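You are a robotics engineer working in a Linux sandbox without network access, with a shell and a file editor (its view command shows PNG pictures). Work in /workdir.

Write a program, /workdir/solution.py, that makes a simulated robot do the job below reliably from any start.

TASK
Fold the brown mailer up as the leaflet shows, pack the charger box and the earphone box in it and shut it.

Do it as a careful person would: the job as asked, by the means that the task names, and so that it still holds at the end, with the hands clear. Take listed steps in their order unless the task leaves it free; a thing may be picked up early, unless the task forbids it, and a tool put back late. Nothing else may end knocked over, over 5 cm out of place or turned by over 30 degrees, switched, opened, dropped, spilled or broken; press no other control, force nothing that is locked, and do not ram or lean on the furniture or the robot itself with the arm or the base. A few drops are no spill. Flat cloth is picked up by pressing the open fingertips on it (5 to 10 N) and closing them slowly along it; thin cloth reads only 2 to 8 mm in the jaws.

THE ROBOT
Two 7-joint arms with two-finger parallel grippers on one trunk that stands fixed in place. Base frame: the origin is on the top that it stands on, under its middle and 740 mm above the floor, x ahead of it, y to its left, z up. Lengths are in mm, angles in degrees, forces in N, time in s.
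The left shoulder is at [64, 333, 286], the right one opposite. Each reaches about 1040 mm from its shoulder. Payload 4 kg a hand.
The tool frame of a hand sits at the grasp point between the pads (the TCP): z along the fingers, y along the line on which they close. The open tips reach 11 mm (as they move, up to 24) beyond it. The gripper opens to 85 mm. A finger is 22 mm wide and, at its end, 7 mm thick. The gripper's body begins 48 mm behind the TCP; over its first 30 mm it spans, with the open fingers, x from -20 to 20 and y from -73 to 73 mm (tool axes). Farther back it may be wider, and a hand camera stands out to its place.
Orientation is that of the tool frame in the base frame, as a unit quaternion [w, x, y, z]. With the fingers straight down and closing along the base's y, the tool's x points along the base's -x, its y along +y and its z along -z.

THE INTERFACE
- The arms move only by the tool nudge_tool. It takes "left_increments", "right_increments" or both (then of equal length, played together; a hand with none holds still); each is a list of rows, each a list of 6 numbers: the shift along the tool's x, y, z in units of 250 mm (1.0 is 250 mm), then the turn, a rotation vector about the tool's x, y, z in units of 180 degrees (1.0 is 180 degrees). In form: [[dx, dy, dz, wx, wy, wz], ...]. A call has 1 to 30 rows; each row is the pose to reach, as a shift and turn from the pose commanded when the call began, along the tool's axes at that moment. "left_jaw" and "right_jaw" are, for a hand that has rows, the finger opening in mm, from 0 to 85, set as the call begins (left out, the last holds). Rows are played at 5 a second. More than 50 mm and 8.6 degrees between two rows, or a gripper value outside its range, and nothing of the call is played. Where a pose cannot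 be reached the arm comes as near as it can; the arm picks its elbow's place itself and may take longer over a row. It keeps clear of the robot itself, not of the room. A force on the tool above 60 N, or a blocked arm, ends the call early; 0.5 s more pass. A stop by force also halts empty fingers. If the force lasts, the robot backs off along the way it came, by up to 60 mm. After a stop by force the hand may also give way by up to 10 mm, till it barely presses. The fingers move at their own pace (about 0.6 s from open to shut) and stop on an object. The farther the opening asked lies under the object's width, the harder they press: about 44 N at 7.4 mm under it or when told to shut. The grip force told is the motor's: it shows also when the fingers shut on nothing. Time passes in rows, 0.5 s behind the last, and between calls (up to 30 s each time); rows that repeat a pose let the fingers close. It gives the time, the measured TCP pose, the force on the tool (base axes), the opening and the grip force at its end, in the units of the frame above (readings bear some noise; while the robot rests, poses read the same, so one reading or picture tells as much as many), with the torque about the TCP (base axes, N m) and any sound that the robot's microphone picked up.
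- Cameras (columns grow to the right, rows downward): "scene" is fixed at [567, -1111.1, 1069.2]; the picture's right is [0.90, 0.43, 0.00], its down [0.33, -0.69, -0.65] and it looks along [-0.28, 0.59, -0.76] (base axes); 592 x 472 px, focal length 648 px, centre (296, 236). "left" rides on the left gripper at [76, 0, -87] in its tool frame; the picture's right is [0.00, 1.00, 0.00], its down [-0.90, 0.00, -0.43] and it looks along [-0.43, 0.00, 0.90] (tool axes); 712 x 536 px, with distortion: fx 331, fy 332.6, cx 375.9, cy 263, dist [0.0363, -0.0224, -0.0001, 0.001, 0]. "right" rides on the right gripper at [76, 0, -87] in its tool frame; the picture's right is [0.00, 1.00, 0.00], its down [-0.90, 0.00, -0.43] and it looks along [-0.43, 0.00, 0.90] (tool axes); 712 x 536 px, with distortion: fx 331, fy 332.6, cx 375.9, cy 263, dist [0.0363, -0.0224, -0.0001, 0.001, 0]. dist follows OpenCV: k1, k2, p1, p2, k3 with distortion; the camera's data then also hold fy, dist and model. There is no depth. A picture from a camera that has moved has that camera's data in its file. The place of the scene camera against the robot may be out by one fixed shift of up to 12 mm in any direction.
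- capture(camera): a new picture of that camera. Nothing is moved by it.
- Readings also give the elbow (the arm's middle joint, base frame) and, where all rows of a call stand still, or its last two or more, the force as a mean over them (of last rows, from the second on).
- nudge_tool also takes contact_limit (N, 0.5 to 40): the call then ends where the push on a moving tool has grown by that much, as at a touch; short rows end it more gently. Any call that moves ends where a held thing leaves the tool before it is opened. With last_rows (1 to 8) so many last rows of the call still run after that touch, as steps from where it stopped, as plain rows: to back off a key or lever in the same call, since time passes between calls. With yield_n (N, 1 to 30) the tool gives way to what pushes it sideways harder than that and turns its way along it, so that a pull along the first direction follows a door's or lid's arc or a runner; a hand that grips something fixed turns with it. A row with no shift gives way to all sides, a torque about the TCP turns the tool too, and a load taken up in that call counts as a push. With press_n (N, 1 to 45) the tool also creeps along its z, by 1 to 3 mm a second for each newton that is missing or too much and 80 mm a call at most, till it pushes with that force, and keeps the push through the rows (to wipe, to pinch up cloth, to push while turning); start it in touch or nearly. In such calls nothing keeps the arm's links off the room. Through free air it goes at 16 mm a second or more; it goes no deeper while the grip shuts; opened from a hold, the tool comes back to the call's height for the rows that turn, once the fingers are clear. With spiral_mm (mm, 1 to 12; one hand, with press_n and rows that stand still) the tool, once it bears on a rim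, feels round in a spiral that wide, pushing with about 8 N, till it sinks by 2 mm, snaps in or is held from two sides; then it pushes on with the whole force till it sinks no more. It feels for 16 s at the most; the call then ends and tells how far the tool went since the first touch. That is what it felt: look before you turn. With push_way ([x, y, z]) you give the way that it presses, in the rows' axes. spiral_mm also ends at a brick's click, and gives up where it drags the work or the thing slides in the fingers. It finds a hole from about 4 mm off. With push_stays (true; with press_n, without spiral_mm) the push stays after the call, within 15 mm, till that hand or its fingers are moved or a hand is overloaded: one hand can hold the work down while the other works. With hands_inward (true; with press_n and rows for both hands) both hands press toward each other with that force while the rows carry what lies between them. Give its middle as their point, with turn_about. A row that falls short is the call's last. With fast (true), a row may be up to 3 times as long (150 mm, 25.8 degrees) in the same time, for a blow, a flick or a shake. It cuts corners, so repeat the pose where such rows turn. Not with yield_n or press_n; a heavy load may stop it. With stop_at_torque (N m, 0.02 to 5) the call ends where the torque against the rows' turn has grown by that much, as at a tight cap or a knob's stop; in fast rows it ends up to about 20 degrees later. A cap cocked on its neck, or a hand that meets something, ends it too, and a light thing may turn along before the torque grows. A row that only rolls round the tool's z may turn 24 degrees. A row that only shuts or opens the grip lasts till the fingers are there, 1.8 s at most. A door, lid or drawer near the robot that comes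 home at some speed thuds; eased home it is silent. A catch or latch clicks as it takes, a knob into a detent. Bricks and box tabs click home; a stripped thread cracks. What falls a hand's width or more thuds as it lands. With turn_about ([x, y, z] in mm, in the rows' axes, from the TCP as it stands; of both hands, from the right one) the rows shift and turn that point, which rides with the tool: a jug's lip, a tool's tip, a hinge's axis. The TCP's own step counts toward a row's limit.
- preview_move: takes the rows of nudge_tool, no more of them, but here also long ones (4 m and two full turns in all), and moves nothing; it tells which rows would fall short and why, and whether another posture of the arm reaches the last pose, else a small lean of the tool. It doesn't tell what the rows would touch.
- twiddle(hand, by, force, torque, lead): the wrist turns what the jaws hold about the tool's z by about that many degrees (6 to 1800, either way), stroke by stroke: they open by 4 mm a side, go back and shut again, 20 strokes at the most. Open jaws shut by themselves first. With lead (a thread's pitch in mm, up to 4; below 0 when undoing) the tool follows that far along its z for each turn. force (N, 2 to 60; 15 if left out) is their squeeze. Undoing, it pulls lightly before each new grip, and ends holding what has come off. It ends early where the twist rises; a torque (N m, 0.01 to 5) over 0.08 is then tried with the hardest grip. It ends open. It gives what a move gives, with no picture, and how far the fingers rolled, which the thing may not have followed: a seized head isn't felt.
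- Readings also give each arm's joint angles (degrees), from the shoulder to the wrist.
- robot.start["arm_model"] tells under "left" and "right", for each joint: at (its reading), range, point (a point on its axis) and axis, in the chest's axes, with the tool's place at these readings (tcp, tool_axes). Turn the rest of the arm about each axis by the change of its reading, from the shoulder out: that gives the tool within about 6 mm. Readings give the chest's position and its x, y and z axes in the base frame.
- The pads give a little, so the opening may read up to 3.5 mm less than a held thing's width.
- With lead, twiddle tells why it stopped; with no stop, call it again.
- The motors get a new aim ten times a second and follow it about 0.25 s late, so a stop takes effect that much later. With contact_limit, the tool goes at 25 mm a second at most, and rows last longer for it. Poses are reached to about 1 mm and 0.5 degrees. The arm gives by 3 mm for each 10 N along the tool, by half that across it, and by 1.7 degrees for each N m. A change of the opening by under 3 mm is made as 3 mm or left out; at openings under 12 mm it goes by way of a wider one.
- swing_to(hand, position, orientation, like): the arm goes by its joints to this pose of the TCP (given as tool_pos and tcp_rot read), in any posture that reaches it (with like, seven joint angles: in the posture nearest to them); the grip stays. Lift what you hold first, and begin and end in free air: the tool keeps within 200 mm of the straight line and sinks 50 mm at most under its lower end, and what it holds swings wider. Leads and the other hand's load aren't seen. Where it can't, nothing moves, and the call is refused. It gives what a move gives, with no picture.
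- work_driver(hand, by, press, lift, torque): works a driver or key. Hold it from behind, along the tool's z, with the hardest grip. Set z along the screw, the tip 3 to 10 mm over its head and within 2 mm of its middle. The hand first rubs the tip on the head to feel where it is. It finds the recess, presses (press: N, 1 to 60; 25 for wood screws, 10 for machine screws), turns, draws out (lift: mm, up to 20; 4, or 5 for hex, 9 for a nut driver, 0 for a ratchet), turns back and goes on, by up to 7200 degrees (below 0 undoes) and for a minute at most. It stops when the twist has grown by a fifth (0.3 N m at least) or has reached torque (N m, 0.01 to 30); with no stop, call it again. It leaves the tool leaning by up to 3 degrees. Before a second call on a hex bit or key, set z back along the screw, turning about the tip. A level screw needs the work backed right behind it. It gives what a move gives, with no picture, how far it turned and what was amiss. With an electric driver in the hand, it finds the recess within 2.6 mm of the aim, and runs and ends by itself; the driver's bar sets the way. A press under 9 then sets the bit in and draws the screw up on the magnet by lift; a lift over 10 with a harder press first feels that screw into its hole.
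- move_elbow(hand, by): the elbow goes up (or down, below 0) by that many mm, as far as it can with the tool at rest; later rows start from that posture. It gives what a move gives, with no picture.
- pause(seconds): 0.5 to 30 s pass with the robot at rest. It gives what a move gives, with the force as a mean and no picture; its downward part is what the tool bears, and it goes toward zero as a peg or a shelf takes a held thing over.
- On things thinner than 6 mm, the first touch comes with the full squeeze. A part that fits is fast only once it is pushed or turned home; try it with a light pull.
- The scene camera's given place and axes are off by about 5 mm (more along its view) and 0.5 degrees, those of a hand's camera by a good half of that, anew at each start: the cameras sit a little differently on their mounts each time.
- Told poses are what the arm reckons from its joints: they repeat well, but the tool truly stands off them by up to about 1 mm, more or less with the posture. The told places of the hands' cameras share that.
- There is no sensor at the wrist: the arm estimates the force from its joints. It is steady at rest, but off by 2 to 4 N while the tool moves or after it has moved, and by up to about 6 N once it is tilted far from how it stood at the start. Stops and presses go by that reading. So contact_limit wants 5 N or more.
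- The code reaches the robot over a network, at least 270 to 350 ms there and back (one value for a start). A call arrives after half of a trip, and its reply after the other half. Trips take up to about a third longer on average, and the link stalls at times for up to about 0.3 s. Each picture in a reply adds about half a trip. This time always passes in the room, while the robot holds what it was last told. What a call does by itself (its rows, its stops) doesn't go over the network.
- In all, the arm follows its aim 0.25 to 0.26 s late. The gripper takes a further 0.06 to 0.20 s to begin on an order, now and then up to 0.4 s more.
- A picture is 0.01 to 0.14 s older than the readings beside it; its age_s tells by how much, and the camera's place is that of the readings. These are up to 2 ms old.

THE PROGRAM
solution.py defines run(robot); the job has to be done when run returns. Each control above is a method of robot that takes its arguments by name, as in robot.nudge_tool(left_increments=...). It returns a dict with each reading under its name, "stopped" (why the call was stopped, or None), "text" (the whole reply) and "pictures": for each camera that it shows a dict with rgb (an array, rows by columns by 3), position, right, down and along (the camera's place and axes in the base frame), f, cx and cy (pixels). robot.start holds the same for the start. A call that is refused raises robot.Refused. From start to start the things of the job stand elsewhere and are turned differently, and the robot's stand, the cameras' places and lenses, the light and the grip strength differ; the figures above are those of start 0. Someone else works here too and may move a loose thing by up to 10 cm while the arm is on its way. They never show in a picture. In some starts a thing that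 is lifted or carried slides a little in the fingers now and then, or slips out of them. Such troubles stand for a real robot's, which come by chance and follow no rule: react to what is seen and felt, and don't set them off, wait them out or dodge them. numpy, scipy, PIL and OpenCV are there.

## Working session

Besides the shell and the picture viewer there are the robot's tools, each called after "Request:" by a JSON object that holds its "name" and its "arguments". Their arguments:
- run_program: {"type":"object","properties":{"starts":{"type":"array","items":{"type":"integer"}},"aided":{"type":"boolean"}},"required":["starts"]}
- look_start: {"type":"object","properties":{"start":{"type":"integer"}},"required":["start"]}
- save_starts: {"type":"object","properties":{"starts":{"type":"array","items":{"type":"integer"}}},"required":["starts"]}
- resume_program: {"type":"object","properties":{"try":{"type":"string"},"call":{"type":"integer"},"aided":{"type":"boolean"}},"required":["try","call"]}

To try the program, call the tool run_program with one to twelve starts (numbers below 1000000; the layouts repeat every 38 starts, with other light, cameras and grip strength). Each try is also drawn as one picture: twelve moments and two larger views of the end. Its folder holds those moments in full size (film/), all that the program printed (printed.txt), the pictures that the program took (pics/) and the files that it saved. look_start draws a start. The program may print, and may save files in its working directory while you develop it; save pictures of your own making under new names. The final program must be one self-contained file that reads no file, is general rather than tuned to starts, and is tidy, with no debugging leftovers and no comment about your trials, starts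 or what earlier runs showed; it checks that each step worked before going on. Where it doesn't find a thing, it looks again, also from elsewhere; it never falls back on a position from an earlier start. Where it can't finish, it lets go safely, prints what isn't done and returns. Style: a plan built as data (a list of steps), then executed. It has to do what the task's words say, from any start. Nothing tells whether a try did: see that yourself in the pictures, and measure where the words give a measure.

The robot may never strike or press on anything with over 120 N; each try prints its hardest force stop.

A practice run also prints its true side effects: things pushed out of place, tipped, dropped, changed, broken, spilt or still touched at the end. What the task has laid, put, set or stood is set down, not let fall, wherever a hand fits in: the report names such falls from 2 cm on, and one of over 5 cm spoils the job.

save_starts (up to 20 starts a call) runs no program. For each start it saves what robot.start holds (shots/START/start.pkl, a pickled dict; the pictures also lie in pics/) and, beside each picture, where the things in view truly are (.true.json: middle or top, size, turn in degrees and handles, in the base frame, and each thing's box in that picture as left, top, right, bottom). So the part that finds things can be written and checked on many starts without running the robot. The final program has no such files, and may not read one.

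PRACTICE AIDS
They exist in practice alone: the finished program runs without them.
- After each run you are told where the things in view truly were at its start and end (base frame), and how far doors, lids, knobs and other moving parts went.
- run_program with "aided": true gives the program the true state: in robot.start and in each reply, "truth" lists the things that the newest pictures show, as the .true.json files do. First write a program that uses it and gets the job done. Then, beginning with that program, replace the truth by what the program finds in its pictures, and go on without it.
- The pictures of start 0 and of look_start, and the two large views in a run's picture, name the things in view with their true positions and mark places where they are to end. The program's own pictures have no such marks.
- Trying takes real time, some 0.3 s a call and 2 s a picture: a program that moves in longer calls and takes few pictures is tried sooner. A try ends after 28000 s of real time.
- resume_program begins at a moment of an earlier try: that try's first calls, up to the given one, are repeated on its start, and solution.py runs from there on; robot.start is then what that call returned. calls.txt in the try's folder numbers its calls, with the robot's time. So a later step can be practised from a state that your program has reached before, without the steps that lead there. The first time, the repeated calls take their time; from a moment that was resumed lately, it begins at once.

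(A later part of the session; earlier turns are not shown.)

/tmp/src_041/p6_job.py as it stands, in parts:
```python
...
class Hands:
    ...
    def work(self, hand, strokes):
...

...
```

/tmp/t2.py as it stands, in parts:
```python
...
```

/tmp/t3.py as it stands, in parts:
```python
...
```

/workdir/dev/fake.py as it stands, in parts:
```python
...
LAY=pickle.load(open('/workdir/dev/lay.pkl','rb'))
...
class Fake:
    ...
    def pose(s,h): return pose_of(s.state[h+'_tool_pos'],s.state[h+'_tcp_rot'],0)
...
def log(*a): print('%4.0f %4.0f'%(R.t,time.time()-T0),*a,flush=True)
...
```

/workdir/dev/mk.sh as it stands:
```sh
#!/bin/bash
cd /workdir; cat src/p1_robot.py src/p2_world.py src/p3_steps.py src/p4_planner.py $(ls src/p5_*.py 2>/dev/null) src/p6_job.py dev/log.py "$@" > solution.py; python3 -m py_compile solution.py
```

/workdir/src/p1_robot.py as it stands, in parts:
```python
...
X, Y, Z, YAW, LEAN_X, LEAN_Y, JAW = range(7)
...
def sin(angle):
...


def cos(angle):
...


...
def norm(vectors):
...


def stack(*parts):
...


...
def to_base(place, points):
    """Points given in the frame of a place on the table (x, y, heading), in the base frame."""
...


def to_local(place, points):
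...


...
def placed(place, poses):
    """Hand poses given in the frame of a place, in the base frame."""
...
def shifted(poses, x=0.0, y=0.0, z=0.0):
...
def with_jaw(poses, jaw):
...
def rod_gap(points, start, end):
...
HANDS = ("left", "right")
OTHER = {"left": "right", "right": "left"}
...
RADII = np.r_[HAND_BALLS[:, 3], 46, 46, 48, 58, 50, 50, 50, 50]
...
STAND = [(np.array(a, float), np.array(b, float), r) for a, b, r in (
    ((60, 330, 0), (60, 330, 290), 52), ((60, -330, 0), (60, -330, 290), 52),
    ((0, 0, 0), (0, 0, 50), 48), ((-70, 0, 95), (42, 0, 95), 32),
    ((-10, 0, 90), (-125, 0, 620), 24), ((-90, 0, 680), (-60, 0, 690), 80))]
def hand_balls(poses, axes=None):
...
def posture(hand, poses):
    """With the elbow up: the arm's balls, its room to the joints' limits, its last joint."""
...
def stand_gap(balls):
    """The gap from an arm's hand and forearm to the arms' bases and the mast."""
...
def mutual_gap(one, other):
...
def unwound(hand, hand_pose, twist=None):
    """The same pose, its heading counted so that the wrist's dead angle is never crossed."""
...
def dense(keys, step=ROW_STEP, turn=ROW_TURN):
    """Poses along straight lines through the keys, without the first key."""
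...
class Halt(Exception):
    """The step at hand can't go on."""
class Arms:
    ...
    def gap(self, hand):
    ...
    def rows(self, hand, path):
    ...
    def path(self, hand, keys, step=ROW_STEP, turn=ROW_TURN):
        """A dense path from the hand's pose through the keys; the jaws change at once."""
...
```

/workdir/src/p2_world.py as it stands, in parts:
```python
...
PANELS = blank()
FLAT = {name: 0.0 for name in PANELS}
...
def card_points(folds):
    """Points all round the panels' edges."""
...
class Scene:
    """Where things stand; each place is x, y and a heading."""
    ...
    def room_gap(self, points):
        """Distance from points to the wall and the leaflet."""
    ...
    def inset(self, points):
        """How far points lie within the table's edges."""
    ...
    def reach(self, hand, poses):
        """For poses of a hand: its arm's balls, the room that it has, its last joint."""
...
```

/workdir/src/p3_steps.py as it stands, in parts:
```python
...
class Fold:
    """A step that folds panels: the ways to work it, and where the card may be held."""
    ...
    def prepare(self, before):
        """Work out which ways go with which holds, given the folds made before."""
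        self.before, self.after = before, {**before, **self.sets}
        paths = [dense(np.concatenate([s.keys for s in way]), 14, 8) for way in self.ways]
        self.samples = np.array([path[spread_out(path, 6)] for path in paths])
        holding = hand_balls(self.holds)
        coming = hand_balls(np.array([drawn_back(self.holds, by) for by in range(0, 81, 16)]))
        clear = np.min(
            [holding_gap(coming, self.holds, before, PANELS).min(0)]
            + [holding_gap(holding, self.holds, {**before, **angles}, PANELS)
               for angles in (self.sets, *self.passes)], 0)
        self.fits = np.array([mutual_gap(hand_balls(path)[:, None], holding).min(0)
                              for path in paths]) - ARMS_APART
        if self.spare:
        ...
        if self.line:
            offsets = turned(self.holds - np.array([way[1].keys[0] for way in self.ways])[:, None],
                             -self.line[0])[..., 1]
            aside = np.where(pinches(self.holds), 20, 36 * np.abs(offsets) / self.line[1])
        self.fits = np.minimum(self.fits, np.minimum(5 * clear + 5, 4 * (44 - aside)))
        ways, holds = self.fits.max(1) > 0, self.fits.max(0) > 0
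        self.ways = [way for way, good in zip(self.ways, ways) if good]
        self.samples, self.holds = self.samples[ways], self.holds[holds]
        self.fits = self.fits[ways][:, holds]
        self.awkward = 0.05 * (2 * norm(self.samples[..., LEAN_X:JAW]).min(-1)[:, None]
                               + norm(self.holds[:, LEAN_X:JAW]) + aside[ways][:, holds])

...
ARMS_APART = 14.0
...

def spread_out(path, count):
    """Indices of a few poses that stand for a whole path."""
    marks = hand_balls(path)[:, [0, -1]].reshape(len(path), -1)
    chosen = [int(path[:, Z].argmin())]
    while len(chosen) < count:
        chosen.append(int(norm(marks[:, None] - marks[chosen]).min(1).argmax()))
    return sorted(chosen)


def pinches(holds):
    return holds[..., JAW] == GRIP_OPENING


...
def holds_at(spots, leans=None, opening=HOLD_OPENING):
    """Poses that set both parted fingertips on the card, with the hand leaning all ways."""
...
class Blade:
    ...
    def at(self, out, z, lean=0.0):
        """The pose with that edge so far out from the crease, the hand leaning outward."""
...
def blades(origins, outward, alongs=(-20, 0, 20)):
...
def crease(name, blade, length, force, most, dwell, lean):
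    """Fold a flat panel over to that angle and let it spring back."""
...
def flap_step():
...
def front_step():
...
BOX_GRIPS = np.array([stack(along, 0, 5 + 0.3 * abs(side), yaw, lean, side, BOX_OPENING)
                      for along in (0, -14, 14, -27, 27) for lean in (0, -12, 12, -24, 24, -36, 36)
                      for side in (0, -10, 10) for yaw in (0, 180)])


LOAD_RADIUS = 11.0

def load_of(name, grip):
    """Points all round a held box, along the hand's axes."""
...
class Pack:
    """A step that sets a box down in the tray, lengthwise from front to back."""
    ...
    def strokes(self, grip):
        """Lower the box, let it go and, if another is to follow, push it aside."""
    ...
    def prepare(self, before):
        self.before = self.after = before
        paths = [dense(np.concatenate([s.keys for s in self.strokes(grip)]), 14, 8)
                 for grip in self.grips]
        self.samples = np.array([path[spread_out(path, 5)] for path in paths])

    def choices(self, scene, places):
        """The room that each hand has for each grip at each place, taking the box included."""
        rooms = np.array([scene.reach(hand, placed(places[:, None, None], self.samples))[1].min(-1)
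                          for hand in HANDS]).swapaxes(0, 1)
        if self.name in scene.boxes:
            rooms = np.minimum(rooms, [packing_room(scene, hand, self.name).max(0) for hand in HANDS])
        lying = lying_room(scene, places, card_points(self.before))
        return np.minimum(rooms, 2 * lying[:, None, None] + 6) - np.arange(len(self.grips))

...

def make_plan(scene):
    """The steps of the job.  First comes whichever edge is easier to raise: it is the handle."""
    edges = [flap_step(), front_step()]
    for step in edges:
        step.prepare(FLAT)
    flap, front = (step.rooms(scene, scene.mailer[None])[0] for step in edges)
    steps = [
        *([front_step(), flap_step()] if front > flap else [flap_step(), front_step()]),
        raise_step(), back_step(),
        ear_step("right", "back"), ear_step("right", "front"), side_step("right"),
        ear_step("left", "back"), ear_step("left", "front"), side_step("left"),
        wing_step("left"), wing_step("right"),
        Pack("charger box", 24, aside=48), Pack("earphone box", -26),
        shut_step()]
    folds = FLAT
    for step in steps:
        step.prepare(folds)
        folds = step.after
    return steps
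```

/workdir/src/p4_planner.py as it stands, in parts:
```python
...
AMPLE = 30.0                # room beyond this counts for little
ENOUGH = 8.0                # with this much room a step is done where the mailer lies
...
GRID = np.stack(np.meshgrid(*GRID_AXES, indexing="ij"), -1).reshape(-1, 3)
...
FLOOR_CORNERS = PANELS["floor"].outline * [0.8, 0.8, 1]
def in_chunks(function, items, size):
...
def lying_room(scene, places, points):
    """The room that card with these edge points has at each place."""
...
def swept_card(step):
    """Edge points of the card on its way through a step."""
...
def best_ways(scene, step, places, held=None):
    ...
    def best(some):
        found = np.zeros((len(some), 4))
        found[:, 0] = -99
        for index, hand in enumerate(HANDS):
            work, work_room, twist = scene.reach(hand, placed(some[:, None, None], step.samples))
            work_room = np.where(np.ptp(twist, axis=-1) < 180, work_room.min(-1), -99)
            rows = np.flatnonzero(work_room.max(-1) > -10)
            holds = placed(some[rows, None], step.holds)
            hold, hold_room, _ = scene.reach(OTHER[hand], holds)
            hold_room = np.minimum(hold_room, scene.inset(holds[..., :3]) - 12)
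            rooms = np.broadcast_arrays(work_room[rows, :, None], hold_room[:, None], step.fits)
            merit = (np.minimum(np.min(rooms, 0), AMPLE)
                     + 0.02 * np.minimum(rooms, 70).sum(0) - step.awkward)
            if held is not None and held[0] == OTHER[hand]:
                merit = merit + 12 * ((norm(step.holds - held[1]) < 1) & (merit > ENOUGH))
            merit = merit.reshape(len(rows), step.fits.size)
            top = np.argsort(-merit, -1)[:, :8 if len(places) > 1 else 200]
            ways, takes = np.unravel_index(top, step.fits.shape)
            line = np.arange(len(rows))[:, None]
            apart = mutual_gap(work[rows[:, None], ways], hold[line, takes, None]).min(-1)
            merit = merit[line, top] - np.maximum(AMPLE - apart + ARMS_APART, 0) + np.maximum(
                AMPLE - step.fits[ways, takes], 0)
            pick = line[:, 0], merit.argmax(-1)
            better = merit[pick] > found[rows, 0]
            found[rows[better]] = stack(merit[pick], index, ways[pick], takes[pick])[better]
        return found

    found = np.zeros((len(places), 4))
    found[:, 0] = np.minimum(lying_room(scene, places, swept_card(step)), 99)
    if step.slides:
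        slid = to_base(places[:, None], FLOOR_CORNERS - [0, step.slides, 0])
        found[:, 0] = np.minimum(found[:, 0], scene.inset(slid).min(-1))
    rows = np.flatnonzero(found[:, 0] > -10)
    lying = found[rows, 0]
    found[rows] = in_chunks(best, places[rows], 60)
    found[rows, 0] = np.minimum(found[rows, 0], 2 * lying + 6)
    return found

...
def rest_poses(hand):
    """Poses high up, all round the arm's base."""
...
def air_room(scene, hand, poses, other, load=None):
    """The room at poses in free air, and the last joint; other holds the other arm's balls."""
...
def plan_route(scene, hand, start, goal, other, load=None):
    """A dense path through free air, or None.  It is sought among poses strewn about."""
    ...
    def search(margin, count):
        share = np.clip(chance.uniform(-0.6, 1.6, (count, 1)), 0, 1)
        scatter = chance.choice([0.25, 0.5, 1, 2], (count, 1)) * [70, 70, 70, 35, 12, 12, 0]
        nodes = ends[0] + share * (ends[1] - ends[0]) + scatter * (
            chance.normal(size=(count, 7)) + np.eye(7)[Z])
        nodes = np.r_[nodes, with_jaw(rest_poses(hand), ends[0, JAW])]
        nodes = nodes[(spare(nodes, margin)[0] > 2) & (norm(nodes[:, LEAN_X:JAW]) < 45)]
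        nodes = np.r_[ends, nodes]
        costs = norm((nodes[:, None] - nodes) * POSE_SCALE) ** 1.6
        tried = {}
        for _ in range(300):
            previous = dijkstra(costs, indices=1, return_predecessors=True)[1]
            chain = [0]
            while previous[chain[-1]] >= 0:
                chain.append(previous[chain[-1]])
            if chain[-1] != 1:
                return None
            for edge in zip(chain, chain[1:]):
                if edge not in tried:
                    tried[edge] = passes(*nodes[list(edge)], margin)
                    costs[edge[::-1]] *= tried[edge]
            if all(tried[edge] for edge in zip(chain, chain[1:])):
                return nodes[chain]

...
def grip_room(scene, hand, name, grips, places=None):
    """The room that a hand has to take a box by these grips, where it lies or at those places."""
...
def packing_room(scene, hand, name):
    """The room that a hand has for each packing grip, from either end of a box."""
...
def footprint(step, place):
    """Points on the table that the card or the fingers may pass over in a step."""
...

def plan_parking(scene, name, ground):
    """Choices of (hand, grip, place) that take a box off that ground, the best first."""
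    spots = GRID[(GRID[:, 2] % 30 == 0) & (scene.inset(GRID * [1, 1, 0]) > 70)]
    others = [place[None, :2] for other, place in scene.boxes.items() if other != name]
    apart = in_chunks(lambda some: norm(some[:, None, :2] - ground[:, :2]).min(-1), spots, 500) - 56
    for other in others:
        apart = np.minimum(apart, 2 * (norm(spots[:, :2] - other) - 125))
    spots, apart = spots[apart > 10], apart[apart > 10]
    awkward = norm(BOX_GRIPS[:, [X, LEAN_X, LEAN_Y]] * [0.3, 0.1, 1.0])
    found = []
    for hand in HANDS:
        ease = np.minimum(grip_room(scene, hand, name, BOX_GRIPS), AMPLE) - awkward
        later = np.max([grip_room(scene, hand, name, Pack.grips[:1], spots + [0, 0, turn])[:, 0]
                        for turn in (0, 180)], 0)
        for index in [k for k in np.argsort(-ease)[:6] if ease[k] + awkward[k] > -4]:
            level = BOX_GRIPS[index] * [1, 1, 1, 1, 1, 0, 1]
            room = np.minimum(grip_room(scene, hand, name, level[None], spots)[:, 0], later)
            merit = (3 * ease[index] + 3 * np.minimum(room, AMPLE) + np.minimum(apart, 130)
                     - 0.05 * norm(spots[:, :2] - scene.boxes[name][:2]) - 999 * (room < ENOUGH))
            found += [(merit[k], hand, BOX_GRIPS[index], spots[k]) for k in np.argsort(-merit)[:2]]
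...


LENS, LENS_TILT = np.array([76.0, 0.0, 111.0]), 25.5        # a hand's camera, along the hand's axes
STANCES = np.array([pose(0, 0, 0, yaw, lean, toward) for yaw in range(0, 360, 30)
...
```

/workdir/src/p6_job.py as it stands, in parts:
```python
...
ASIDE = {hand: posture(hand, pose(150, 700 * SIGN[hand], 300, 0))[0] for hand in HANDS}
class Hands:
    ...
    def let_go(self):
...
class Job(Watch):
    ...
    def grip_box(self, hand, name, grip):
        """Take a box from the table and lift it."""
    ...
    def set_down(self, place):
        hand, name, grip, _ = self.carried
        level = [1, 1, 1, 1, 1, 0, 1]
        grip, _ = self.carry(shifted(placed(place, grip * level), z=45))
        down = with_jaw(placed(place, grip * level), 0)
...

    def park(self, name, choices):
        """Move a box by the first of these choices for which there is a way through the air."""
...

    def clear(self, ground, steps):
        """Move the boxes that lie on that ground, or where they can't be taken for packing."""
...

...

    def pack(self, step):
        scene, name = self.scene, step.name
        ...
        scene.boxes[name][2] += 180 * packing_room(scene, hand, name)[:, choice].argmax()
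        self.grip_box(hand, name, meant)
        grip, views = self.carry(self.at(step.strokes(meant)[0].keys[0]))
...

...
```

```bash
cd /workdir; python3 - <<'P'
p='src/p4_planner.py'; s=open(p).read()
old=s[s.index("            merit = (np.minimum(np.min(rooms, 0), AMPLE)"):s.index("            pick = line[:, 0], merit.argmax(-1)")]
new='''            room = np.minimum(np.min(rooms, 0), AMPLE)
            bonus = 0.02 * np.minimum(rooms, 70).sum(0) - step.awkward
            if held is not None and held[0] == OTHER[hand]:
                bonus = bonus + 12 * ((norm(step.holds - held[1]) < 1) & (room > ENOUGH))
            room, bonus = (part.reshape(len(rows), step.fits.size) for part in (room, bonus))
            top = np.argsort(-room - bonus, -1)[:, :12 if len(places) > 1 else 200]
            ways, takes = np.unravel_index(top, step.fits.shape)
            line = np.arange(len(rows))[:, None]
            apart = mutual_gap(work[rows[:, None], ways], hold[line, takes, None]).min(-1)
            merit = np.minimum(room[line, top], step.gain * (apart - ARMS_APART)) + bonus[line, top]
'''
s=s.replace(old,new)
s=s.replace('''        scatter = chance.choice([0.25, 0.5, 1, 2], (count, 1)) * [70, 70, 70, 35, 12, 12, 0]
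''','''        sizes = chance.choice([0.25, 0.5, 1, 2], (count, 3))[:, [0, 0, 0, 1, 2, 2, 2]]
        scatter = sizes * [80, 80, 60, 30, 10, 10, 0]
''').replace("for _ in range(300):","for _ in range(500):")
open(p,'w').write(s)
p='src/p3_steps.py'; s=open(p).read()
s=s.replace('''        self.samples = np.array([path[spread_out(path, 6)] for path in paths])
''','''        self.samples = samples_of(paths)
''').replace('''        self.samples = np.array([path[spread_out(path, 5)] for path in paths])
''','''        self.samples = samples_of(paths)
''')
s=s.replace('''        self.fits = self.fits[ways][:, holds]
''','''        self.gain = max(1.0, AMPLE / self.fits.max())   # the best that there is counts as ample
        self.fits = self.gain * self.fits[ways][:, holds]
''')
old=s[s.index("def spread_out(path, count):"):s.index("def pinches(holds):")]
new='''def samples_of(paths):
    """For each path, a few poses that stand for all of it."""
    marks = [hand_balls(path)[:, [0, -1]].reshape(len(path), -1) for path in paths]
    chosen = [[int(path[:, Z].argmin())] for path in paths]
    for _ in range(17):
        gaps = [norm(mark[:, None] - mark[some]).min(1) for mark, some in zip(marks, chosen)]
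        if np.mean([gap.max() for gap in gaps]) < 58:
            break
        chosen = [some + [int(gap.argmax())] for gap, some in zip(gaps, chosen)]
    return np.array([path[sorted(some)] for path, some in zip(paths, chosen)])


'''
s=s.replace(old,new)
open(p,'w').write(s)
P
python3 /tmp/t2.py | head -4; sed -i 's/,.cover.,.*$/,s.samples.shape)/' /tmp/t3.py; python3 /tmp/t3.py
```

```text
{} [551.5 232.3 -88.2] [298.  178.8 -89.5]
17 1.8000707626342773
19 1.044128179550171
[ 5.3  5.3  5.3  5.3  5.3  5.3  5.3  5.3 10.6] [34.1 34.1 34.1 34.3 39.7 44.5 44.5 44.8 50.4] [ 5.3  5.3  5.3  5.3  5.3  5.3  5.3  5.3 10.6]
8.461644172668457
front wall (24, 37) fits pct [ 0.7  7.5 25.9 32. ] (24, 5, 7)
flap (18, 77) fits pct [ 1.9 13.2 25.  41. ] (18, 4, 7)
lid (16, 42) fits pct [22.7 28.8 50.1 50.1] (16, 10, 7)
back wall (14, 24) fits pct [ 7.6 36.5 36.8 60.8] (14, 7, 7)
right back ear (23, 17) fits pct [ 3.  26.6 46.4 64.1] (23, 7, 7)
right front ear (13, 19) fits pct [ 3.9 24.9 41.7 64.1] (13, 7, 7)
right side (4, 4) fits pct [12.7 16.4 30.  30. ] (4, 18, 7)
left back ear (23, 16) fits pct [ 2.7 18.4 37.3 55.3] (23, 7, 7)
left front ear (12, 18) fits pct [ 3.5 18.3 37.7 62.5] (12, 7, 7)
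left side (4, 2) fits pct [28.4 29.4 30.  30. ] (4, 18, 7)
left wing (12, 14) fits pct [ 0.1 10.4 25.3 37.4] (12, 7, 7)
right wing (10, 4) fits pct [ 0.3 11.2 17.6 30. ] (10, 7, 7)
shut (18, 44) fits pct [ 4.  12.8 18.7 30. ] (18, 7, 7)
```

```bash
cd /workdir; python3 - <<'P'
p='src/p6_job.py'; s=open(p).read()
old=s[s.index("    def park(self, name, choices):"):s.index("    def clear(self, ground, steps):")]
new='''    def can_carry(self, hand, name, taken, grip, goal):
        """Whether there is a way through the air to a box lying so, and with it to that pose."""
        others = replace(self.scene, boxes={k: v for k, v in self.scene.boxes.items() if k != name})
        up = unwound(hand, shifted(placed(taken, grip), z=70))
        legs = (self.arms.told[hand], up, None), (up, with_jaw(goal, 0), load_of(name, grip))
        return all(plan_route(others, hand, a, b, ASIDE[OTHER[hand]], load) is not None
                   for a, b, load in legs)

    def park(self, name, choices):
        """Move a box by the first of these choices for which there is a way through the air."""
        self.let_go()
        for hand, grip, place in choices:
            over = shifted(placed(place, grip * LEVEL), z=45)
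            if self.can_carry(hand, name, self.scene.boxes[name], grip, over):
                log('   parks', name, hand, grip, place)
                self.grip_box(hand, name, grip)
                return self.set_down(place)

'''
s=s.replace(old,new)
s=s.replace("        level = [1, 1, 1, 1, 1, 0, 1]\n","").replace("grip * level","grip * LEVEL")
old=s[s.index("    def pack(self, step):"):s.index("        self.grip_box(hand, name, meant)")]
new='''    def choose_grip(self, step):
        """The hand and grip for packing a box.  If there is none, the box is brought nearer."""
        scene, name = self.scene, step.name
        in_tray = step.in_tray(scene, scene.mailer[None])[0]
        rooms = np.minimum(in_tray[:, None], [packing_room(scene, hand, name) for hand in HANDS])
        log(' room', rooms.ravel())
        for best in np.argsort(-rooms, None)[:5]:
            index, end, choice = np.unravel_index(best, rooms.shape)
            hand, grip, taken = HANDS[index], step.grips[choice], scene.boxes[name] + [0, 0, 180 * end]
            if rooms.flat[best] > -4 and self.can_carry(
                    hand, name, taken, grip, self.at(step.strokes(grip)[0].keys[0])):
                scene.boxes[name] = taken
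                return hand, grip
        packer = HANDS[in_tray.max(-1).argmax()]
        self.park(name, plan_parking(scene, name, footprint(step, scene.mailer), packer))
        raise Halt(f"the {name} couldn't be taken where it lay")

    def pack(self, step):
        scene, name = self.scene, step.name
        self.let_go()
        hand, meant = self.choose_grip(step)
'''
s=s.replace(old,new)
open(p,'w').write(s)

p='src/p4_planner.py'; s=open(p).read()
old=s[s.index("def plan_parking("):s.index("LENS, LENS_TILT")]
new='''def plan_parking(scene, name, ground, packer=None):
    """Choices of (hand, grip, place) that take a box off that ground, the best first.

    If the hand that is to pack it is given, the place is for that hand, before the mailer.
    """
    spots = GRID[(GRID[:, 2] % 30 == 0) & (scene.inset(GRID * [1, 1, 0]) > 70)]
    others = [place[None, :2] for other, place in scene.boxes.items() if other != name]
    apart = in_chunks(lambda some: norm(some[:, None, :2] - ground[:, :2]).min(-1), spots, 500) - 56
    for other in others:
        apart = np.minimum(apart, 2 * (norm(spots[:, :2] - other) - 125))
    spots, apart = spots[apart > 10], apart[apart > 10]
    far = 0.05 * norm(spots[:, :2] - scene.boxes[name][:2])
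    if packer:
        far = norm(to_local(scene.mailer, spots)[:, :2] - [0, -150])
    awkward = norm(BOX_GRIPS[:, [X, LEAN_X, LEAN_Y]] * [0.3, 0.1, 1.0])
    found = []
    for hand in HANDS:
        ease = np.minimum(grip_room(scene, hand, name, BOX_GRIPS), AMPLE) - awkward
        later = np.max([grip_room(scene, packer or hand, name, Pack.grips[:1], spots + [0, 0, turn])
                        for turn in (0, 180)], (0, 2))
        for index in [k for k in np.argsort(-ease)[:6] if ease[k] + awkward[k] > -4]:
            level = BOX_GRIPS[index] * LEVEL
            room = np.minimum(grip_room(scene, hand, name, level[None], spots)[:, 0], later)
            merit = (3 * ease[index] + 3 * np.minimum(room, AMPLE) + np.minimum(apart, 130) - far
                     - 9999 * (room < ENOUGH))
            found += [(merit[k], hand, BOX_GRIPS[index], spots[k]) for k in np.argsort(-merit)[:2]]
    return [choice[1:] for choice in sorted(found, key=lambda choice: -choice[0]) if choice[0] > -5000]


'''
s=s.replace(old,new)
open(p,'w').write(s)

p='src/p3_steps.py'; s=open(p).read()
s=s.replace('''                      for side in (0, -10, 10) for yaw in (0, 180)])


LOAD_RADIUS''','''                      for side in (0, -10, 10) for yaw in (0, 180)])
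LEVEL = np.array([1, 1, 1, 1, 1, 0, 1])     # a box that is gripped aslant comes to sit square
LOAD_RADIUS''')
old=s[s.index("    def choices(self, scene, places):"):s.index("def make_plan(scene):")]
new='''    def in_tray(self, scene, places):
        """At each place of the mailer, the room that each hand has in the tray with each grip."""
        rooms = np.array([scene.reach(hand, placed(places[:, None, None], self.samples))[1].min(-1)
                          for hand in HANDS]).swapaxes(0, 1)
        lying = lying_room(scene, places, card_points(self.before))
        return np.minimum(rooms, np.minimum(2 * lying + 6, AMPLE)[:, None, None]) - [0, 1, 2]

    def rooms(self, scene, places):
        rooms = in_chunks(lambda some: self.in_tray(scene, some), places, 500)
        if self.name in scene.boxes:
            taking = np.array([packing_room(scene, hand, self.name).max(0) for hand in HANDS])
            rooms = np.minimum(rooms, taking) if taking.max() > 0 else rooms
        return rooms.max((1, 2))


'''
s=s.replace(old,new)
open(p,'w').write(s)
P
rm -f /tmp/outlook_*; export OMP_NUM_THREADS=1 OPENBLAS_NUM_THREADS=1; (timeout 400 python3 dev/fake.py 4 blind > /tmp/f4.txt 2>&1 &) ; timeout 400 python3 dev/fake.py 13 blind > /tmp/f13.txt 2>&1; grep -h "drag\|park\|room\|HALT\|Stop\|END\|rror\|mailer is" /tmp/f4.txt /tmp/f13.txt | cut -c1-110
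```

```text
  13   95    parks charger box left [ 0.  0.  5.  0.  0.  0. 74.] [280. 720. -60.]
  41   95  room -0.7 left hold [-30.  25.   3. 150. -26.  15.  44.] way [ -32. -140.   -1.  -90.    0.    0.  
  93   96    drag right [  0.  -56.5  26.    0.    0.    0.   34. ] [280. 120.   0.]
 111   96  room 29.7 left hold [  0. 145.   3. 210. -26. -15.  44.] way [  0.  305.9   1.4  90.   20.   -0.   
 156   97  room 26.1 left hold [-188.    0.   -1.  180.    0.    0.   62.] way [-50. 228.  26.   0.  24.  -0. 
 191   97  room 12.9 left hold [-188.     0.     2.8  135.   -19.8   19.8   62. ] way [-72.   81.5  48.6   0. 
 196  107 HALT there is no clear way for the right hand
 203  107  room 12.9 left hold [-188.     0.     2.8  135.   -19.8   19.8   62. ] way [-72.   81.5  48.6   0. 
 206  116 HALT there is no clear way for the right hand
 209  117  room 12.9 left hold [-188.     0.     2.8  135.   -19.8   19.8   62. ] way [-72.   81.5  48.6   0. 
 212  127 HALT there is no clear way for the right hand
 215  127  room 12.9 left hold [-188.     0.     2.8  135.   -19.8   19.8   62. ] way [-72.   81.5  48.6   0. 
 218  137 HALT there is no clear way for the right hand
 221  137  room 12.9 left hold [-188.     0.     2.8  135.   -19.8   19.8   62. ] way [-72.   81.5  48.6   0. 
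 224  146 HALT there is no clear way for the right hand
Stopped: it didn't stay so.  Not done: back wall, right back ear, right front ear, right side, left back ear, 
 230  146 END calls 79 pics 29
  13  139    parks charger box left [ 0.  0.  5.  0. 12.  0. 74.] [ 600.  -80. -150.]
  44  143    parks earphone box right [  0.   0.   5. 180. -12.   0.  74.] [ 600. -280.  -30.]
  70  143  room 8.7 left hold [  0. 145.   3. 270.  -0. -30.  44.] way [ 35.  305.9   1.4 270.   20.   -0.    
 110  144    drag left [  0.  228.9  26.    0.   24.    0.   34. ] [280. 480.  60.]
 135  144  room 27.6 right hold [ 0. 25.  3. 60. 15. 26. 44.] way [ -32.  -140.     1.4  -90.   -20.    -0.   
 186  144  room 28.2 left hold [-168.     0.     2.8  225.   -19.8  -19.8   62. ] way [-50. 228.  26.   0.  12
 222  145  room 22.4 left hold [-188.     0.     2.8  225.   -19.8  -19.8   62. ] way [-72.   81.5  48.6   0. 
 262  146  room 29.2 left hold [-52.  -56.5  26.    0.  -24.   -0.   34. ] way [138.  108.4  16.   25.   38.  
 299  146  room 42.6 left hold [-52.  -56.5  26.    0.  -24.   -0.   34. ] way [ 138. -109.   27.  315.   18. 
 319  146  room 25.5 left hold [-52.  -56.5  26.  180.  -36.   -0.   34. ] way [120.  47. 128. -90.  28.   0. 
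 401  148    drag left [  0.  -56.5  26.    0.   24.    0.   34. ] [ 400. -280.   90.]
 429  148  room 33.6 right hold [  0.  -56.5  26.    0.   24.    0.   34. ] way [-138.  105.   16.  180.  -38.
 454  148  room 42.4 right hold [  0.  -56.5  26.    0.   24.    0.   34. ] way [-138. -109.   27.  225.  -18.
 474  148  room 30.8 right hold [ 52.  -56.5  26.    0.   24.    0.   34. ] way [-120.   47.  128.  -90.  -28.
 551  149  room 29.4 right hold [ 52.  -56.5  26.    0.   24.    0.   34. ] way [-135.9  105.   116.   180.   
 581  149  room 17.1 left hold [-52.  -56.5  26.  180.   -0.   -0.   34. ] way [135.9 105.  116.    0.   38.  
 622  154    drag right [  0.  -56.5  26.  180.   24.    0.   34. ] [ 400. -240.  120.]
 638  154  room [  23.    18.3   25.1  -22.2  -30.7  -86.8   -1.4  -16.9    1.6 -106.   -30.5  -86.8]
 686  155  room [-226.6 -242.7 -206.7   -9.8  -14.1   -8.2 -103.1 -118.5  -84.1   14.7   10.4   21.4]
 728  155  room 29.0 left hold [-50.   69.6  42.   90.  -32.9  19.    0. ] way [-41.5  57.4 196.6 180.   14.  
The mailer is folded, packed and shut.
 779  156 END calls 245 pics 85
```

```bash
cd /workdir; grep "no route" /tmp/f4.txt | head -2; cat > /tmp/t4.py <<'P'
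import sys; sys.argv=['x']; __name__='m'
exec(open('/workdir/dev/fake.py').read())
E=[flap_step(),front_step()]
for s in E: s.prepare(FLAT)
ch=np.random.default_rng(0); allr=[]
for k in range(38):
    L=LAY[k]; sc=Scene(L['table'],L['leaflet'],L['brown mailer'])
    r=[s.rooms(sc,sc.mailer[None])[0] for s in E]
    a=ch.uniform(0,360,20); P=sc.mailer+stack(90*cos(a),90*sin(a),ch.uniform(-10,10,20)); P=P[lying_room(sc,P,card_points(FLAT))>-10]
    rr=np.max([s.rooms(sc,P) for s in E],0); allr+=list(rr)
    print(k,sc.mailer,np.array(r),'lying %.0f'%lying_room(sc,sc.mailer[None],card_points(FLAT))[0],'moved ok %d/%d'%((rr>-4).sum(),len(P)))
P
python3 /tmp/t4.py
```

```text
 196  107    no route right [ 92. 120.  79. 180.   0.   0.  62.] [ 65.4 146.6  73.4 135.  -19.8  19.8  62. ] other [313.7 237.7 230.   60.    0.    0.   34. ] mailer [280. 120.  -0.] (array([30.7, 12.9]), array([-94.1, -28.9]))
 206  116    no route right [ 92. 120.  79. 180.   0.   0.  62.] [ 65.4 146.6  73.4 135.  -19.8  19.8  62. ] other [ 351.1   85.7  300.  -120.     0.    -0.    34. ] mailer [280. 120.  -0.] (array([30.7, 14.5]), array([-94.1, -28.9]))
0 [ 248. -243.   62.] [-99.   27.6] lying 67 moved ok 12/12
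1 [ 203. -221.   78.] [-99.   19.7] lying 17 moved ok 14/15
2 [ 239.  397. -151.] [-99.   -2.3] lying -4 moved ok 5/5
3 [170.  25.  84.] [-11.9 -11.9] lying -12 moved ok 7/8
4 [231. 289.  59.] [-99.   -0.7] lying 36 moved ok 13/14
5 [166. -28.  92.] [-99.    1.4] lying 25 moved ok 12/12
6 [224.  64.  57.] [-6.2 24.6] lying 73 moved ok 13/16
7 [ 230. -406.  -54.] [ 20.2 -41.8] lying 35 moved ok 16/17
8 [218. 257.  77.] [-99.   15.3] lying 34 moved ok 11/14
9 [192. -82. 120.] [13.6 23.9] lying 57 moved ok 14/14
10 [ 255. -416.  -65.] [ 16.4 -17.3] lying 12 moved ok 8/9
11 [ 257. -313.  114.] [-99.  -0.] lying 47 moved ok 12/15
12 [231. 245.  55.] [-99.    0.1] lying 66 moved ok 5/10
13 [ 143.  152. -104.] [  8.7 -35.7] lying 10 moved ok 13/13
14 [269. -85.  72.] [-53.   29.2] lying 43 moved ok 6/13
15 [ 285. -453.  -35.] [27.8 28.4] lying 45 moved ok 13/13
16 [ 214.  439. -150.] [25.1 27.8] lying 41 moved ok 13/13
17 [ 188. -275.   85.] [-99.    3.9] lying -1 moved ok 7/11
18 [ 299. -380.  -68.] [-31.8 -31.8] lying -32 moved ok 8/9
19 [ 202. -252.   87.] [-99.   13.5] lying 75 moved ok 12/17
20 [ 191. -137.  112.] [ 4.6 19. ] lying 39 moved ok 12/13
21 [  74. -163.  -86.] [ 19.8 -30.6] lying 82 moved ok 16/20
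22 [ 286. -411.  -79.] [29.2 -1.3] lying 42 moved ok 17/18
23 [ 110. -161. -106.] [-99.  -20.3] lying -3 moved ok 13/13
24 [ 256. -310. -117.] [  6.7 -12. ] lying 0 moved ok 13/14
25 [168. 194.  88.] [ 0.7 14.6] lying 52 moved ok 14/16
26 [ 244. -176.   60.] [-40.4  28.6] lying 54 moved ok 10/12
27 [ 251. -406.   -8.] [28.2 28.3] lying 28 moved ok 15/15
28 [ 252.  456. -158.] [21.4 28.9] lying 35 moved ok 8/11
29 [ 225. -241.   53.] [-99.   27.1] lying 58 moved ok 15/17
30 [218. -23. 101.] [-15.2  29.2] lying 26 moved ok 11/11
31 [259. 207. 101.] [-99.   27.5] lying 64 moved ok 13/14
32 [171.  32.  50.] [ 7.7 25.1] lying 62 moved ok 16/16
33 [217. 165. 112.] [-47.3  24.7] lying 39 moved ok 9/11
34 [ 248.  461. -120.] [ 3.1 11.2] lying 17 moved ok 7/7
35 [ 279. -416.  -24.] [-2.5 14.5] lying 4 moved ok 11/11
36 [ 258. -216.   59.] [-99.   28.2] lying 40 moved ok 11/13
37 [ 180. -119.   77.] [-21.5 -21.5] lying -21 moved ok 7/7
```

```bash
cd /workdir; python3 - <<'P'
p='src/p4_planner.py'; s=open(p).read()
s=s.replace('''    found[:, 0] = np.minimum(lying_room(scene, places, swept_card(step)), 99)
''','''    swept = swept_card(step)
    found[:, 0] = np.minimum(lying_room(scene, places, swept[swept[:, 2] > 8]), 99)
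''')
open(p,'w').write(s)
P
cat > /tmp/t4.py <<'P'
import sys; sys.argv=['x']; __name__='m'
exec(open('/workdir/dev/fake.py').read())
def mk(name,length,force,most,us,alongs,hs,leans):
    panel=PANELS[name]; origins=[panel.hinge[:2]+[u,0] for u in us]
    ways=[crease(name,b,length,force,most,0,lean) for b in blades(origins,panel.outward,alongs) for lean in (0,18)[:1+(most>120)]]
    s=Fold(name,ways,holds_at(hs,[(l,t) for l in leans for t in range(0,360 if l else 180,30)]),{name:90 if most>120 else 55},{},[{name:120},{name:most}],line=(panel.outward,32)); t=time.time(); s.prepare(FLAT); print(s.fits.shape,time.time()-t); return s
E=[mk('front wall',62.5,14,148,(-32,32),(-20,0,20),[(u,25) for u in (-30,0,30)],(0,16,30)),
mk('front wall',62.5,14,148,(-60,-32,32,60),(-20,0,20),[(u,25) for u in (-60,-30,0,30,60)],(0,16,30)),
mk('front wall',62.5,14,148,(-32,32),(-20,0,20),[(u,v) for u in (-30,0,30) for v in (25,45)],(0,16,30)),
mk('front wall',62.5,14,148,(-32,32),(-20,0,20),[(u,25) for u in (-30,0,30)],(0,16,30,40)),
mk('front wall',62.5,14,148,(-32,32),(-28,-14,0,14,28),[(u,25) for u in (-30,0,30)],(0,16,30)),
mk('flap',56,13,108,(-35,0,35),(-20,0,20),[(u,145) for u in (-30,0,30)],(0,16,30)),
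mk('flap',56,13,108,(-55,-28,0,28,55),(-28,-14,0,14,28),[(u,v) for u in (-55,-28,0,28,55) for v in (145,)],(0,16,30,40))]
for k in (2,3,4,5,11,12,13,17,18,23,24,25,34,35,37):
    L=LAY[k]; sc=Scene(L['table'],L['leaflet'],L['brown mailer'])
    print(k,sc.mailer,np.array([s.rooms(sc,sc.mailer[None])[0] for s in E]))
P
python3 /tmp/t4.py
```

```text
(24, 37) 1.1017677783966064
(46, 67) 3.658083200454712
(24, 134) 2.3088011741638184
(24, 67) 1.5257887840270996
(38, 41) 1.795811653137207
(18, 77) 0.734149694442749
(50, 239) 4.965230464935303
2 [ 239.  397. -151.] [ -9.3  -9.3  -9.3  -9.3  -9.3 -99.  -99. ]
3 [170.  25.  84.] [  7.5  24.   13.5   7.9   6.5 -99.  -99. ]
4 [231. 289.  59.] [ -0.7   0.2   5.4   7.7  -0.7 -99.   13.3]
5 [166. -28.  92.] [  1.4  17.3   7.2   2.1   3.9 -99.   -2.4]
11 [ 257. -313.  114.] [ -0.    0.1  18.7   8.4  -0.  -99.    7.5]
12 [231. 245.  55.] [  0.1   2.5  16.6  12.3   0.1 -99.   -3.1]
13 [ 143.  152. -104.] [-35.  -35.  -35.  -35.  -35.    8.7  21.8]
17 [ 188. -275.   85.] [  4.6  16.1   7.6   5.9   4.8 -99.  -99. ]
18 [ 299. -380.  -68.] [ 27.2  27.2  27.8  27.2  27.  -25.6 -25.6]
23 [ 110. -161. -106.] [-19.9 -19.9 -19.9 -19.9 -19.9 -99.  -99. ]
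24 [ 256. -310. -117.] [-12.  -12.  -12.  -12.  -12.   29.7  31.3]
25 [168. 194.  88.] [14.6 14.6 14.6 14.6 15.1  0.7  7.6]
34 [ 248.  461. -120.] [11.  11.  11.  11.  11.   3.1  4.7]
35 [ 279. -416.  -24.] [28.9 28.9 30.1 29.1 28.1 -2.5 -0.4]
37 [ 180. -119.   77.] [ 18.7  19.8  20.7  18.7  18.7 -15.2 -15.2]
```

```bash
cd /workdir; cat > /tmp/t5.py <<'P'
import sys; sys.argv=['x']; __name__='m'
exec(open('/workdir/dev/fake.py').read())
E=[front_step(),flap_step()]
for s in E: s.prepare(FLAT)
for k in (2,23,13,18,35,34):
    L=LAY[k]; sc=Scene(L['table'],L['leaflet'],L['brown mailer']); print(k,sc.mailer,sc.table,sc.leaflet)
    for s in E:
        sw=swept_card(s); sw=sw[sw[:,2]>8]; P=to_base(sc.mailer,sw)
        print('  ',s.name,'roomgap %.0f inset %.0f stand'%(sc.room_gap(P).min(),sc.inset(to_base(sc.mailer,FLOOR_CORNERS)).min()),[int(rod_gap(P,a,b).min()-r) for a,b,r in STAND[:5]])
        for h in HANDS:
            W=placed(sc.mailer,s.samples); b,pr,_=posture(h,W); r=sc.reach(h,W)[1].min(-1); i=r.argmax()
            H=placed(sc.mailer,s.holds); hr=sc.reach(OTHER[h],H)[1]
            print('     ',h,'work %.0f (posture %.0f stand %.0f room %.0f)'%(r[i],pr[i].min(),stand_gap(b[i]).min(),(sc.room_gap(b[i])-RADII).min()),'hold %.0f inset %.0f'%(hr.max(),sc.inset(H[:,:3]).max()))
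P
python3 /tmp/t5.py
```

```text
2 [ 239.  397. -151.] [335.5 264.3 225.4] [414.3  48.3 207.3]
   front wall roomgap 347 inset 148 stand [9, 666, 348, 361, 376]
      left work 92 (posture 92 stand 140 room 311) hold 79 inset 246
      right work -52 (posture -52 stand -58 room 117) hold 109 inset 246
   flap roomgap 14 inset 148 stand [240, 459, 269, 258, 310]
      left work -15 (posture 69 stand 244 room -7) hold 99 inset 361
      right work -15 (posture -8 stand 244 room -7) hold 100 inset 361
23 [ 110. -161. -106.] [280.4 -99.5 -90.2] [ 513.5 -163.5 -103.1]
   front wall roomgap 349 inset 140 stand [272, 23, -12, 18, 52]
      left work -16 (posture 87 stand -8 room 315) hold 87 inset 237
      right work -13 (posture -10 stand -5 room 312) hold 91 inset 237
   flap roomgap 15 inset 140 stand [517, 211, 349, 336, 390]
      left work -12 (posture 19 stand 161 room -4) hold 100 inset 352
      right work -12 (posture 67 stand 161 room -4) hold 100 inset 352
13 [ 143.  152. -104.] [298.  178.8 -89.5] [551.5 232.3 -88.2]
   front wall roomgap 342 inset 156 stand [-27, 308, -10, 24, 49]
      left work -20 (posture -13 stand -12 room 280) hold 98 inset 251
      right work -1 (posture 114 stand 7 room 306) hold 109 inset 251
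   flap roomgap 26 inset 156 stand [323, 402, 312, 297, 354]
      left work 12 (posture 54 stand 170 room 20) hold 110 inset 368
      right work 18 (posture 61 stand 205 room 26) hold 98 inset 368
18 [ 299. -380.  -68.] [ 364. -235.  -45.] [500. -70. -45.]
   front wall roomgap 273 inset 154 stand [563, 37, 273, 278, 311]
      left work -22 (posture -22 stand -3 room 168) hold 115 inset 261
      right work 43 (posture 43 stand 103 room 262) hold 79 inset 261
   flap roomgap -14 inset 154 stand [641, 399, 489, 474, 528]
      left work -14 (posture 4 stand 293 room -6) hold 95 inset 372
      right work 1 (posture 90 stand 308 room 9) hold 78 inset 372
35 [ 279. -416.  -24.] [ 365.7 -226.   -45.3] [ 551.  -112.7  -31.5]
   front wall roomgap 348 inset 109 stand [701, 57, 389, 398, 418]
      left work -87 (posture -87 stand -47 room 202) hold 107 inset 214
      right work 106 (posture 106 stand 186 room 294) hold 80 inset 214
   flap roomgap 22 inset 109 stand [482, 245, 292, 279, 331]
      left work -0 (posture 43 stand 111 room 8) hold 102 inset 326
      right work -0 (posture 14 stand 140 room 8) hold 84 inset 326
34 [ 248.  461. -120.] [337.2 270.  225.3] [568.  199.7 234.7]
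   front wall roomgap 363 inset 114 stand [10, 651, 341, 349, 370]
      left work 94 (posture 94 stand 159 room 318) hold 72 inset 209
      right work -67 (posture -67 stand -49 room 148) hold 115 inset 209
   flap roomgap 32 inset 114 stand [312, 643, 447, 436, 486]
      left work 7 (posture 61 stand 300 room 15) hold 60 inset 325
      right work -2 (posture 16 stand 236 room 6) hold 105 inset 325
```

View /workdir/shots/23/pics/000_scene.png

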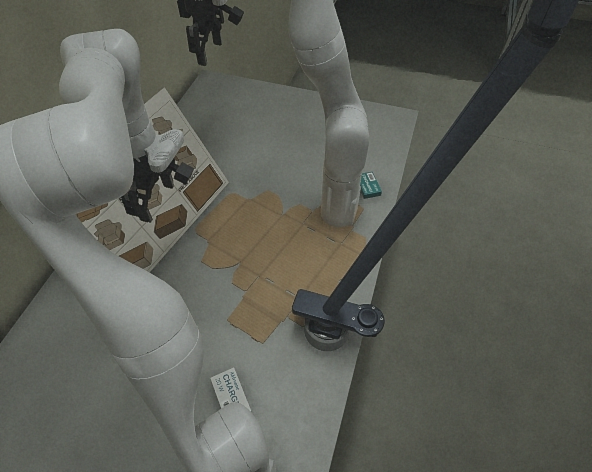

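View /workdir/shots/2/pics/000_scene.png

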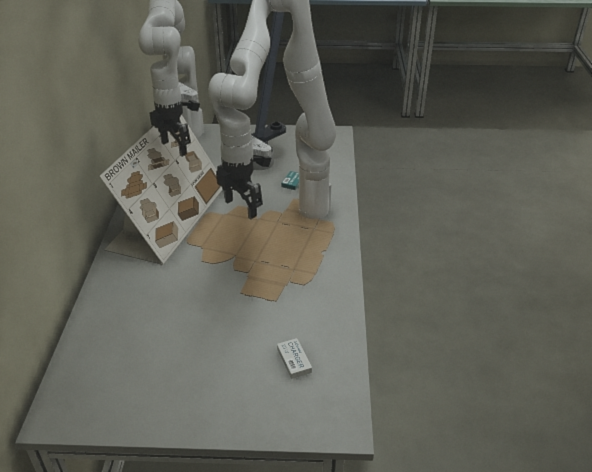

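```bash
cd /workdir; cat > /tmp/t2.py <<'P'
import sys; sys.argv=['x']; __name__='m'
exec(open('/workdir/dev/fake.py').read())
d,hand,told,goal,load=pickle.load(open('/tmp/noroute_4.pkl','rb')); sc=Scene(**d)
o=posture(OTHER[hand],told[OTHER[hand]])[0]; print(told,goal,unwound(hand,goal))
P=np.r_[[told[hand]],dense([told[hand],unwound(hand,goal)],9,4)]
b,pr,tw=posture(hand,P)
print(np.c_[air_room(sc,hand,P,o,load)[0],pr,tw,stand_gap(b),mutual_gap(b,o)])
for oo in (ASIDE[OTHER[hand]],o):
    t=time.time(); r=plan_route(sc,hand,told[hand],goal,oo,load); print(r if r is None else len(r),time.time()-t)
P
python3 /tmp/t2.py; grep -n "press-drag\|drag" dev/e*.py | head
```

```text
{'left': array([ 351.1,   85.7,  300. , -120. ,   -0. ,    0. ,   34. ]), 'right': array([ 92., 120.,  79., 180.,   0.,   0.,  62.])} [ 65.4 146.6  73.4 135.  -19.8  19.8  62. ] [ 65.4 146.6  73.4 135.  -19.8  19.8  62. ]
[[ 30.7 113.9 -94.1  38.7  95.2]
 [ 24.4 113.  -88.1  32.4  85.1]
 [ 18.5 111.2 -82.4  26.5  75.8]
 [ 12.9 109.6 -77.   20.9  67.2]
 [  7.8 108.1 -71.8  15.8  59.6]
 [  3.3 106.9 -66.8  11.3  53.2]
 [ -0.3 105.7 -62.1   7.7  48.1]
 [ -3.  104.7 -57.5   5.   42.9]
 [ -4.6  99.5 -53.    3.4  37.2]
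 [ -4.9  94.2 -48.7   3.1  32.8]
 [ -3.9  88.8 -44.5   4.1  29.7]
 [ -1.4  83.3 -40.4   6.6  28.2]
 [  2.5  77.8 -36.5  10.5  28.2]
 [  7.8  72.3 -32.7  15.8  29.7]
 [ 14.5  66.6 -28.9  22.5  32.8]]
8 2.8622729778289795
None 5.131033182144165
dev/e4.py:30:        b.go({'left':P(-40-10*k,70-35*k,5,RL)},step=8); log('drag%d'%k,'left')
```

```bash
cd /workdir; cat >> /tmp/t2.py <<'P'
r=plan_route(sc,hand,told[hand],goal,ASIDE[OTHER[hand]],load); print(r)
other=posture(hand,r)[0]; h=OTHER[hand]; rests=rest_poses(h); balls,room,_=sc.reach(h,rests); apart=mutual_gap(balls[:,None],other).min(-1)
merit=3*np.minimum(room,30)+np.minimum(apart,90)-.1*norm((rests-told[h])[:,:4])
print(mutual_gap(other,o).min(),mutual_gap(other,ASIDE[h]).min()); print(np.c_[rests[:,:4],room,apart,merit][np.argsort(-merit)[:8]]); print(np.c_[rests[:,:4],room,apart,merit][np.argsort(-apart)[:4]])
P
python3 /tmp/t2.py | tail -22; sed -n 15,40p dev/e4.py
```

```text
None 5.429096460342407
[[ 88.7 122.7  79.5 174.6  -1.5   3.9  62. ]
 [ 85.4 125.4  80.1 169.2  -2.9   7.8  62. ]
 [ 82.  128.1  80.6 163.7  -4.4  11.7  62. ]
 [ 78.7 130.8  81.1 158.3  -5.8  15.6  62. ]
 [ 75.4 134.8  79.2 152.5  -9.3  16.6  62. ]
 [ 72.1 138.7  77.3 146.7 -12.8  17.7  62. ]
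 [ 68.8 142.6  75.3 140.8 -16.3  18.7  62. ]
 [ 65.4 146.6  73.4 135.  -19.8  19.8  62. ]]
6.441823142782141 24.431538906962217
[[ 351.1   85.7  300.  -120.    72.1    6.4   96.4]
 [ 351.1   85.7  300.   -40.    72.1    6.4   88.4]
 [ 417.1  200.   300.  -100.    72.1   11.3   88. ]
 [ 289.8  137.2  400.  -120.    37.7   10.7   87.9]
 [ 266.8  156.4  230.  -120.   101.7   10.5   87.5]
 [ 289.8  137.2  400.   -40.    37.7   10.7   85.6]
 [ 266.8  156.4  230.   -40.   101.7   10.5   85.2]
 [ 417.1  200.   300.   -20.    72.1   11.3   84.8]]
[[250.  659.1 300.  -20.   72.1  24.2  55.1]
 [250.  659.1 300.   60.   72.1  24.2  53.3]
 [250.  659.1 300.  140.   72.1  24.2  50.5]
 [126.  704.2 300.   80.   72.1  24.   45.3]]
        t=np.radians(a); r=np.interp(a,[0,45,90,180],[L-3,L-3,L-14,L-10])
        return P(95+11+r*np.cos(t)+1.5*np.sin(t),V,max(.3,r*np.sin(t)-1.5*min(0,np.cos(t))*2),RR)
    b.go({'right':[arc(a) for a in range(5,171,5)]}); log('170')
    b.last=robot.pause(seconds=5)
    b.go({'right':[arc(a) for a in range(170,89,-10)]+[P(135,V,40,RR),P(135,V,70,RR)]}); log('rel')
    def rev(a,r=38):
        t=np.radians(a)
        return P(95-11+r*np.cos(t)-1.5*np.sin(t),V,1.5+r*np.sin(t)+1.5*np.cos(t),RR)
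    for A,w in ((40,0),(0,0),(0,10)):
        b.go({'right':[P(60,V,70,RR),P(60,V,38,RR)]+[rev(a) for a in range(90,A-1,-10)]}); log('rev%d'%A)
        if w: b.last=robot.pause(seconds=w)
        b.go({'right':[rev(a) for a in range(A,91,10)]+[P(60,V,38,RR),P(60,V,70,RR)]}); log('  rel')
    b.go({'right':P(200,V,200,RR)})
    b.go({'left':P(-40,70,5,RL)},step=3); log('L','left')
    for k in range(1,7):
        b.go({'left':P(-40-10*k,70-35*k,5,RL)},step=8); log('drag%d'%k,'left')
    robot.capture(camera='scene')
```

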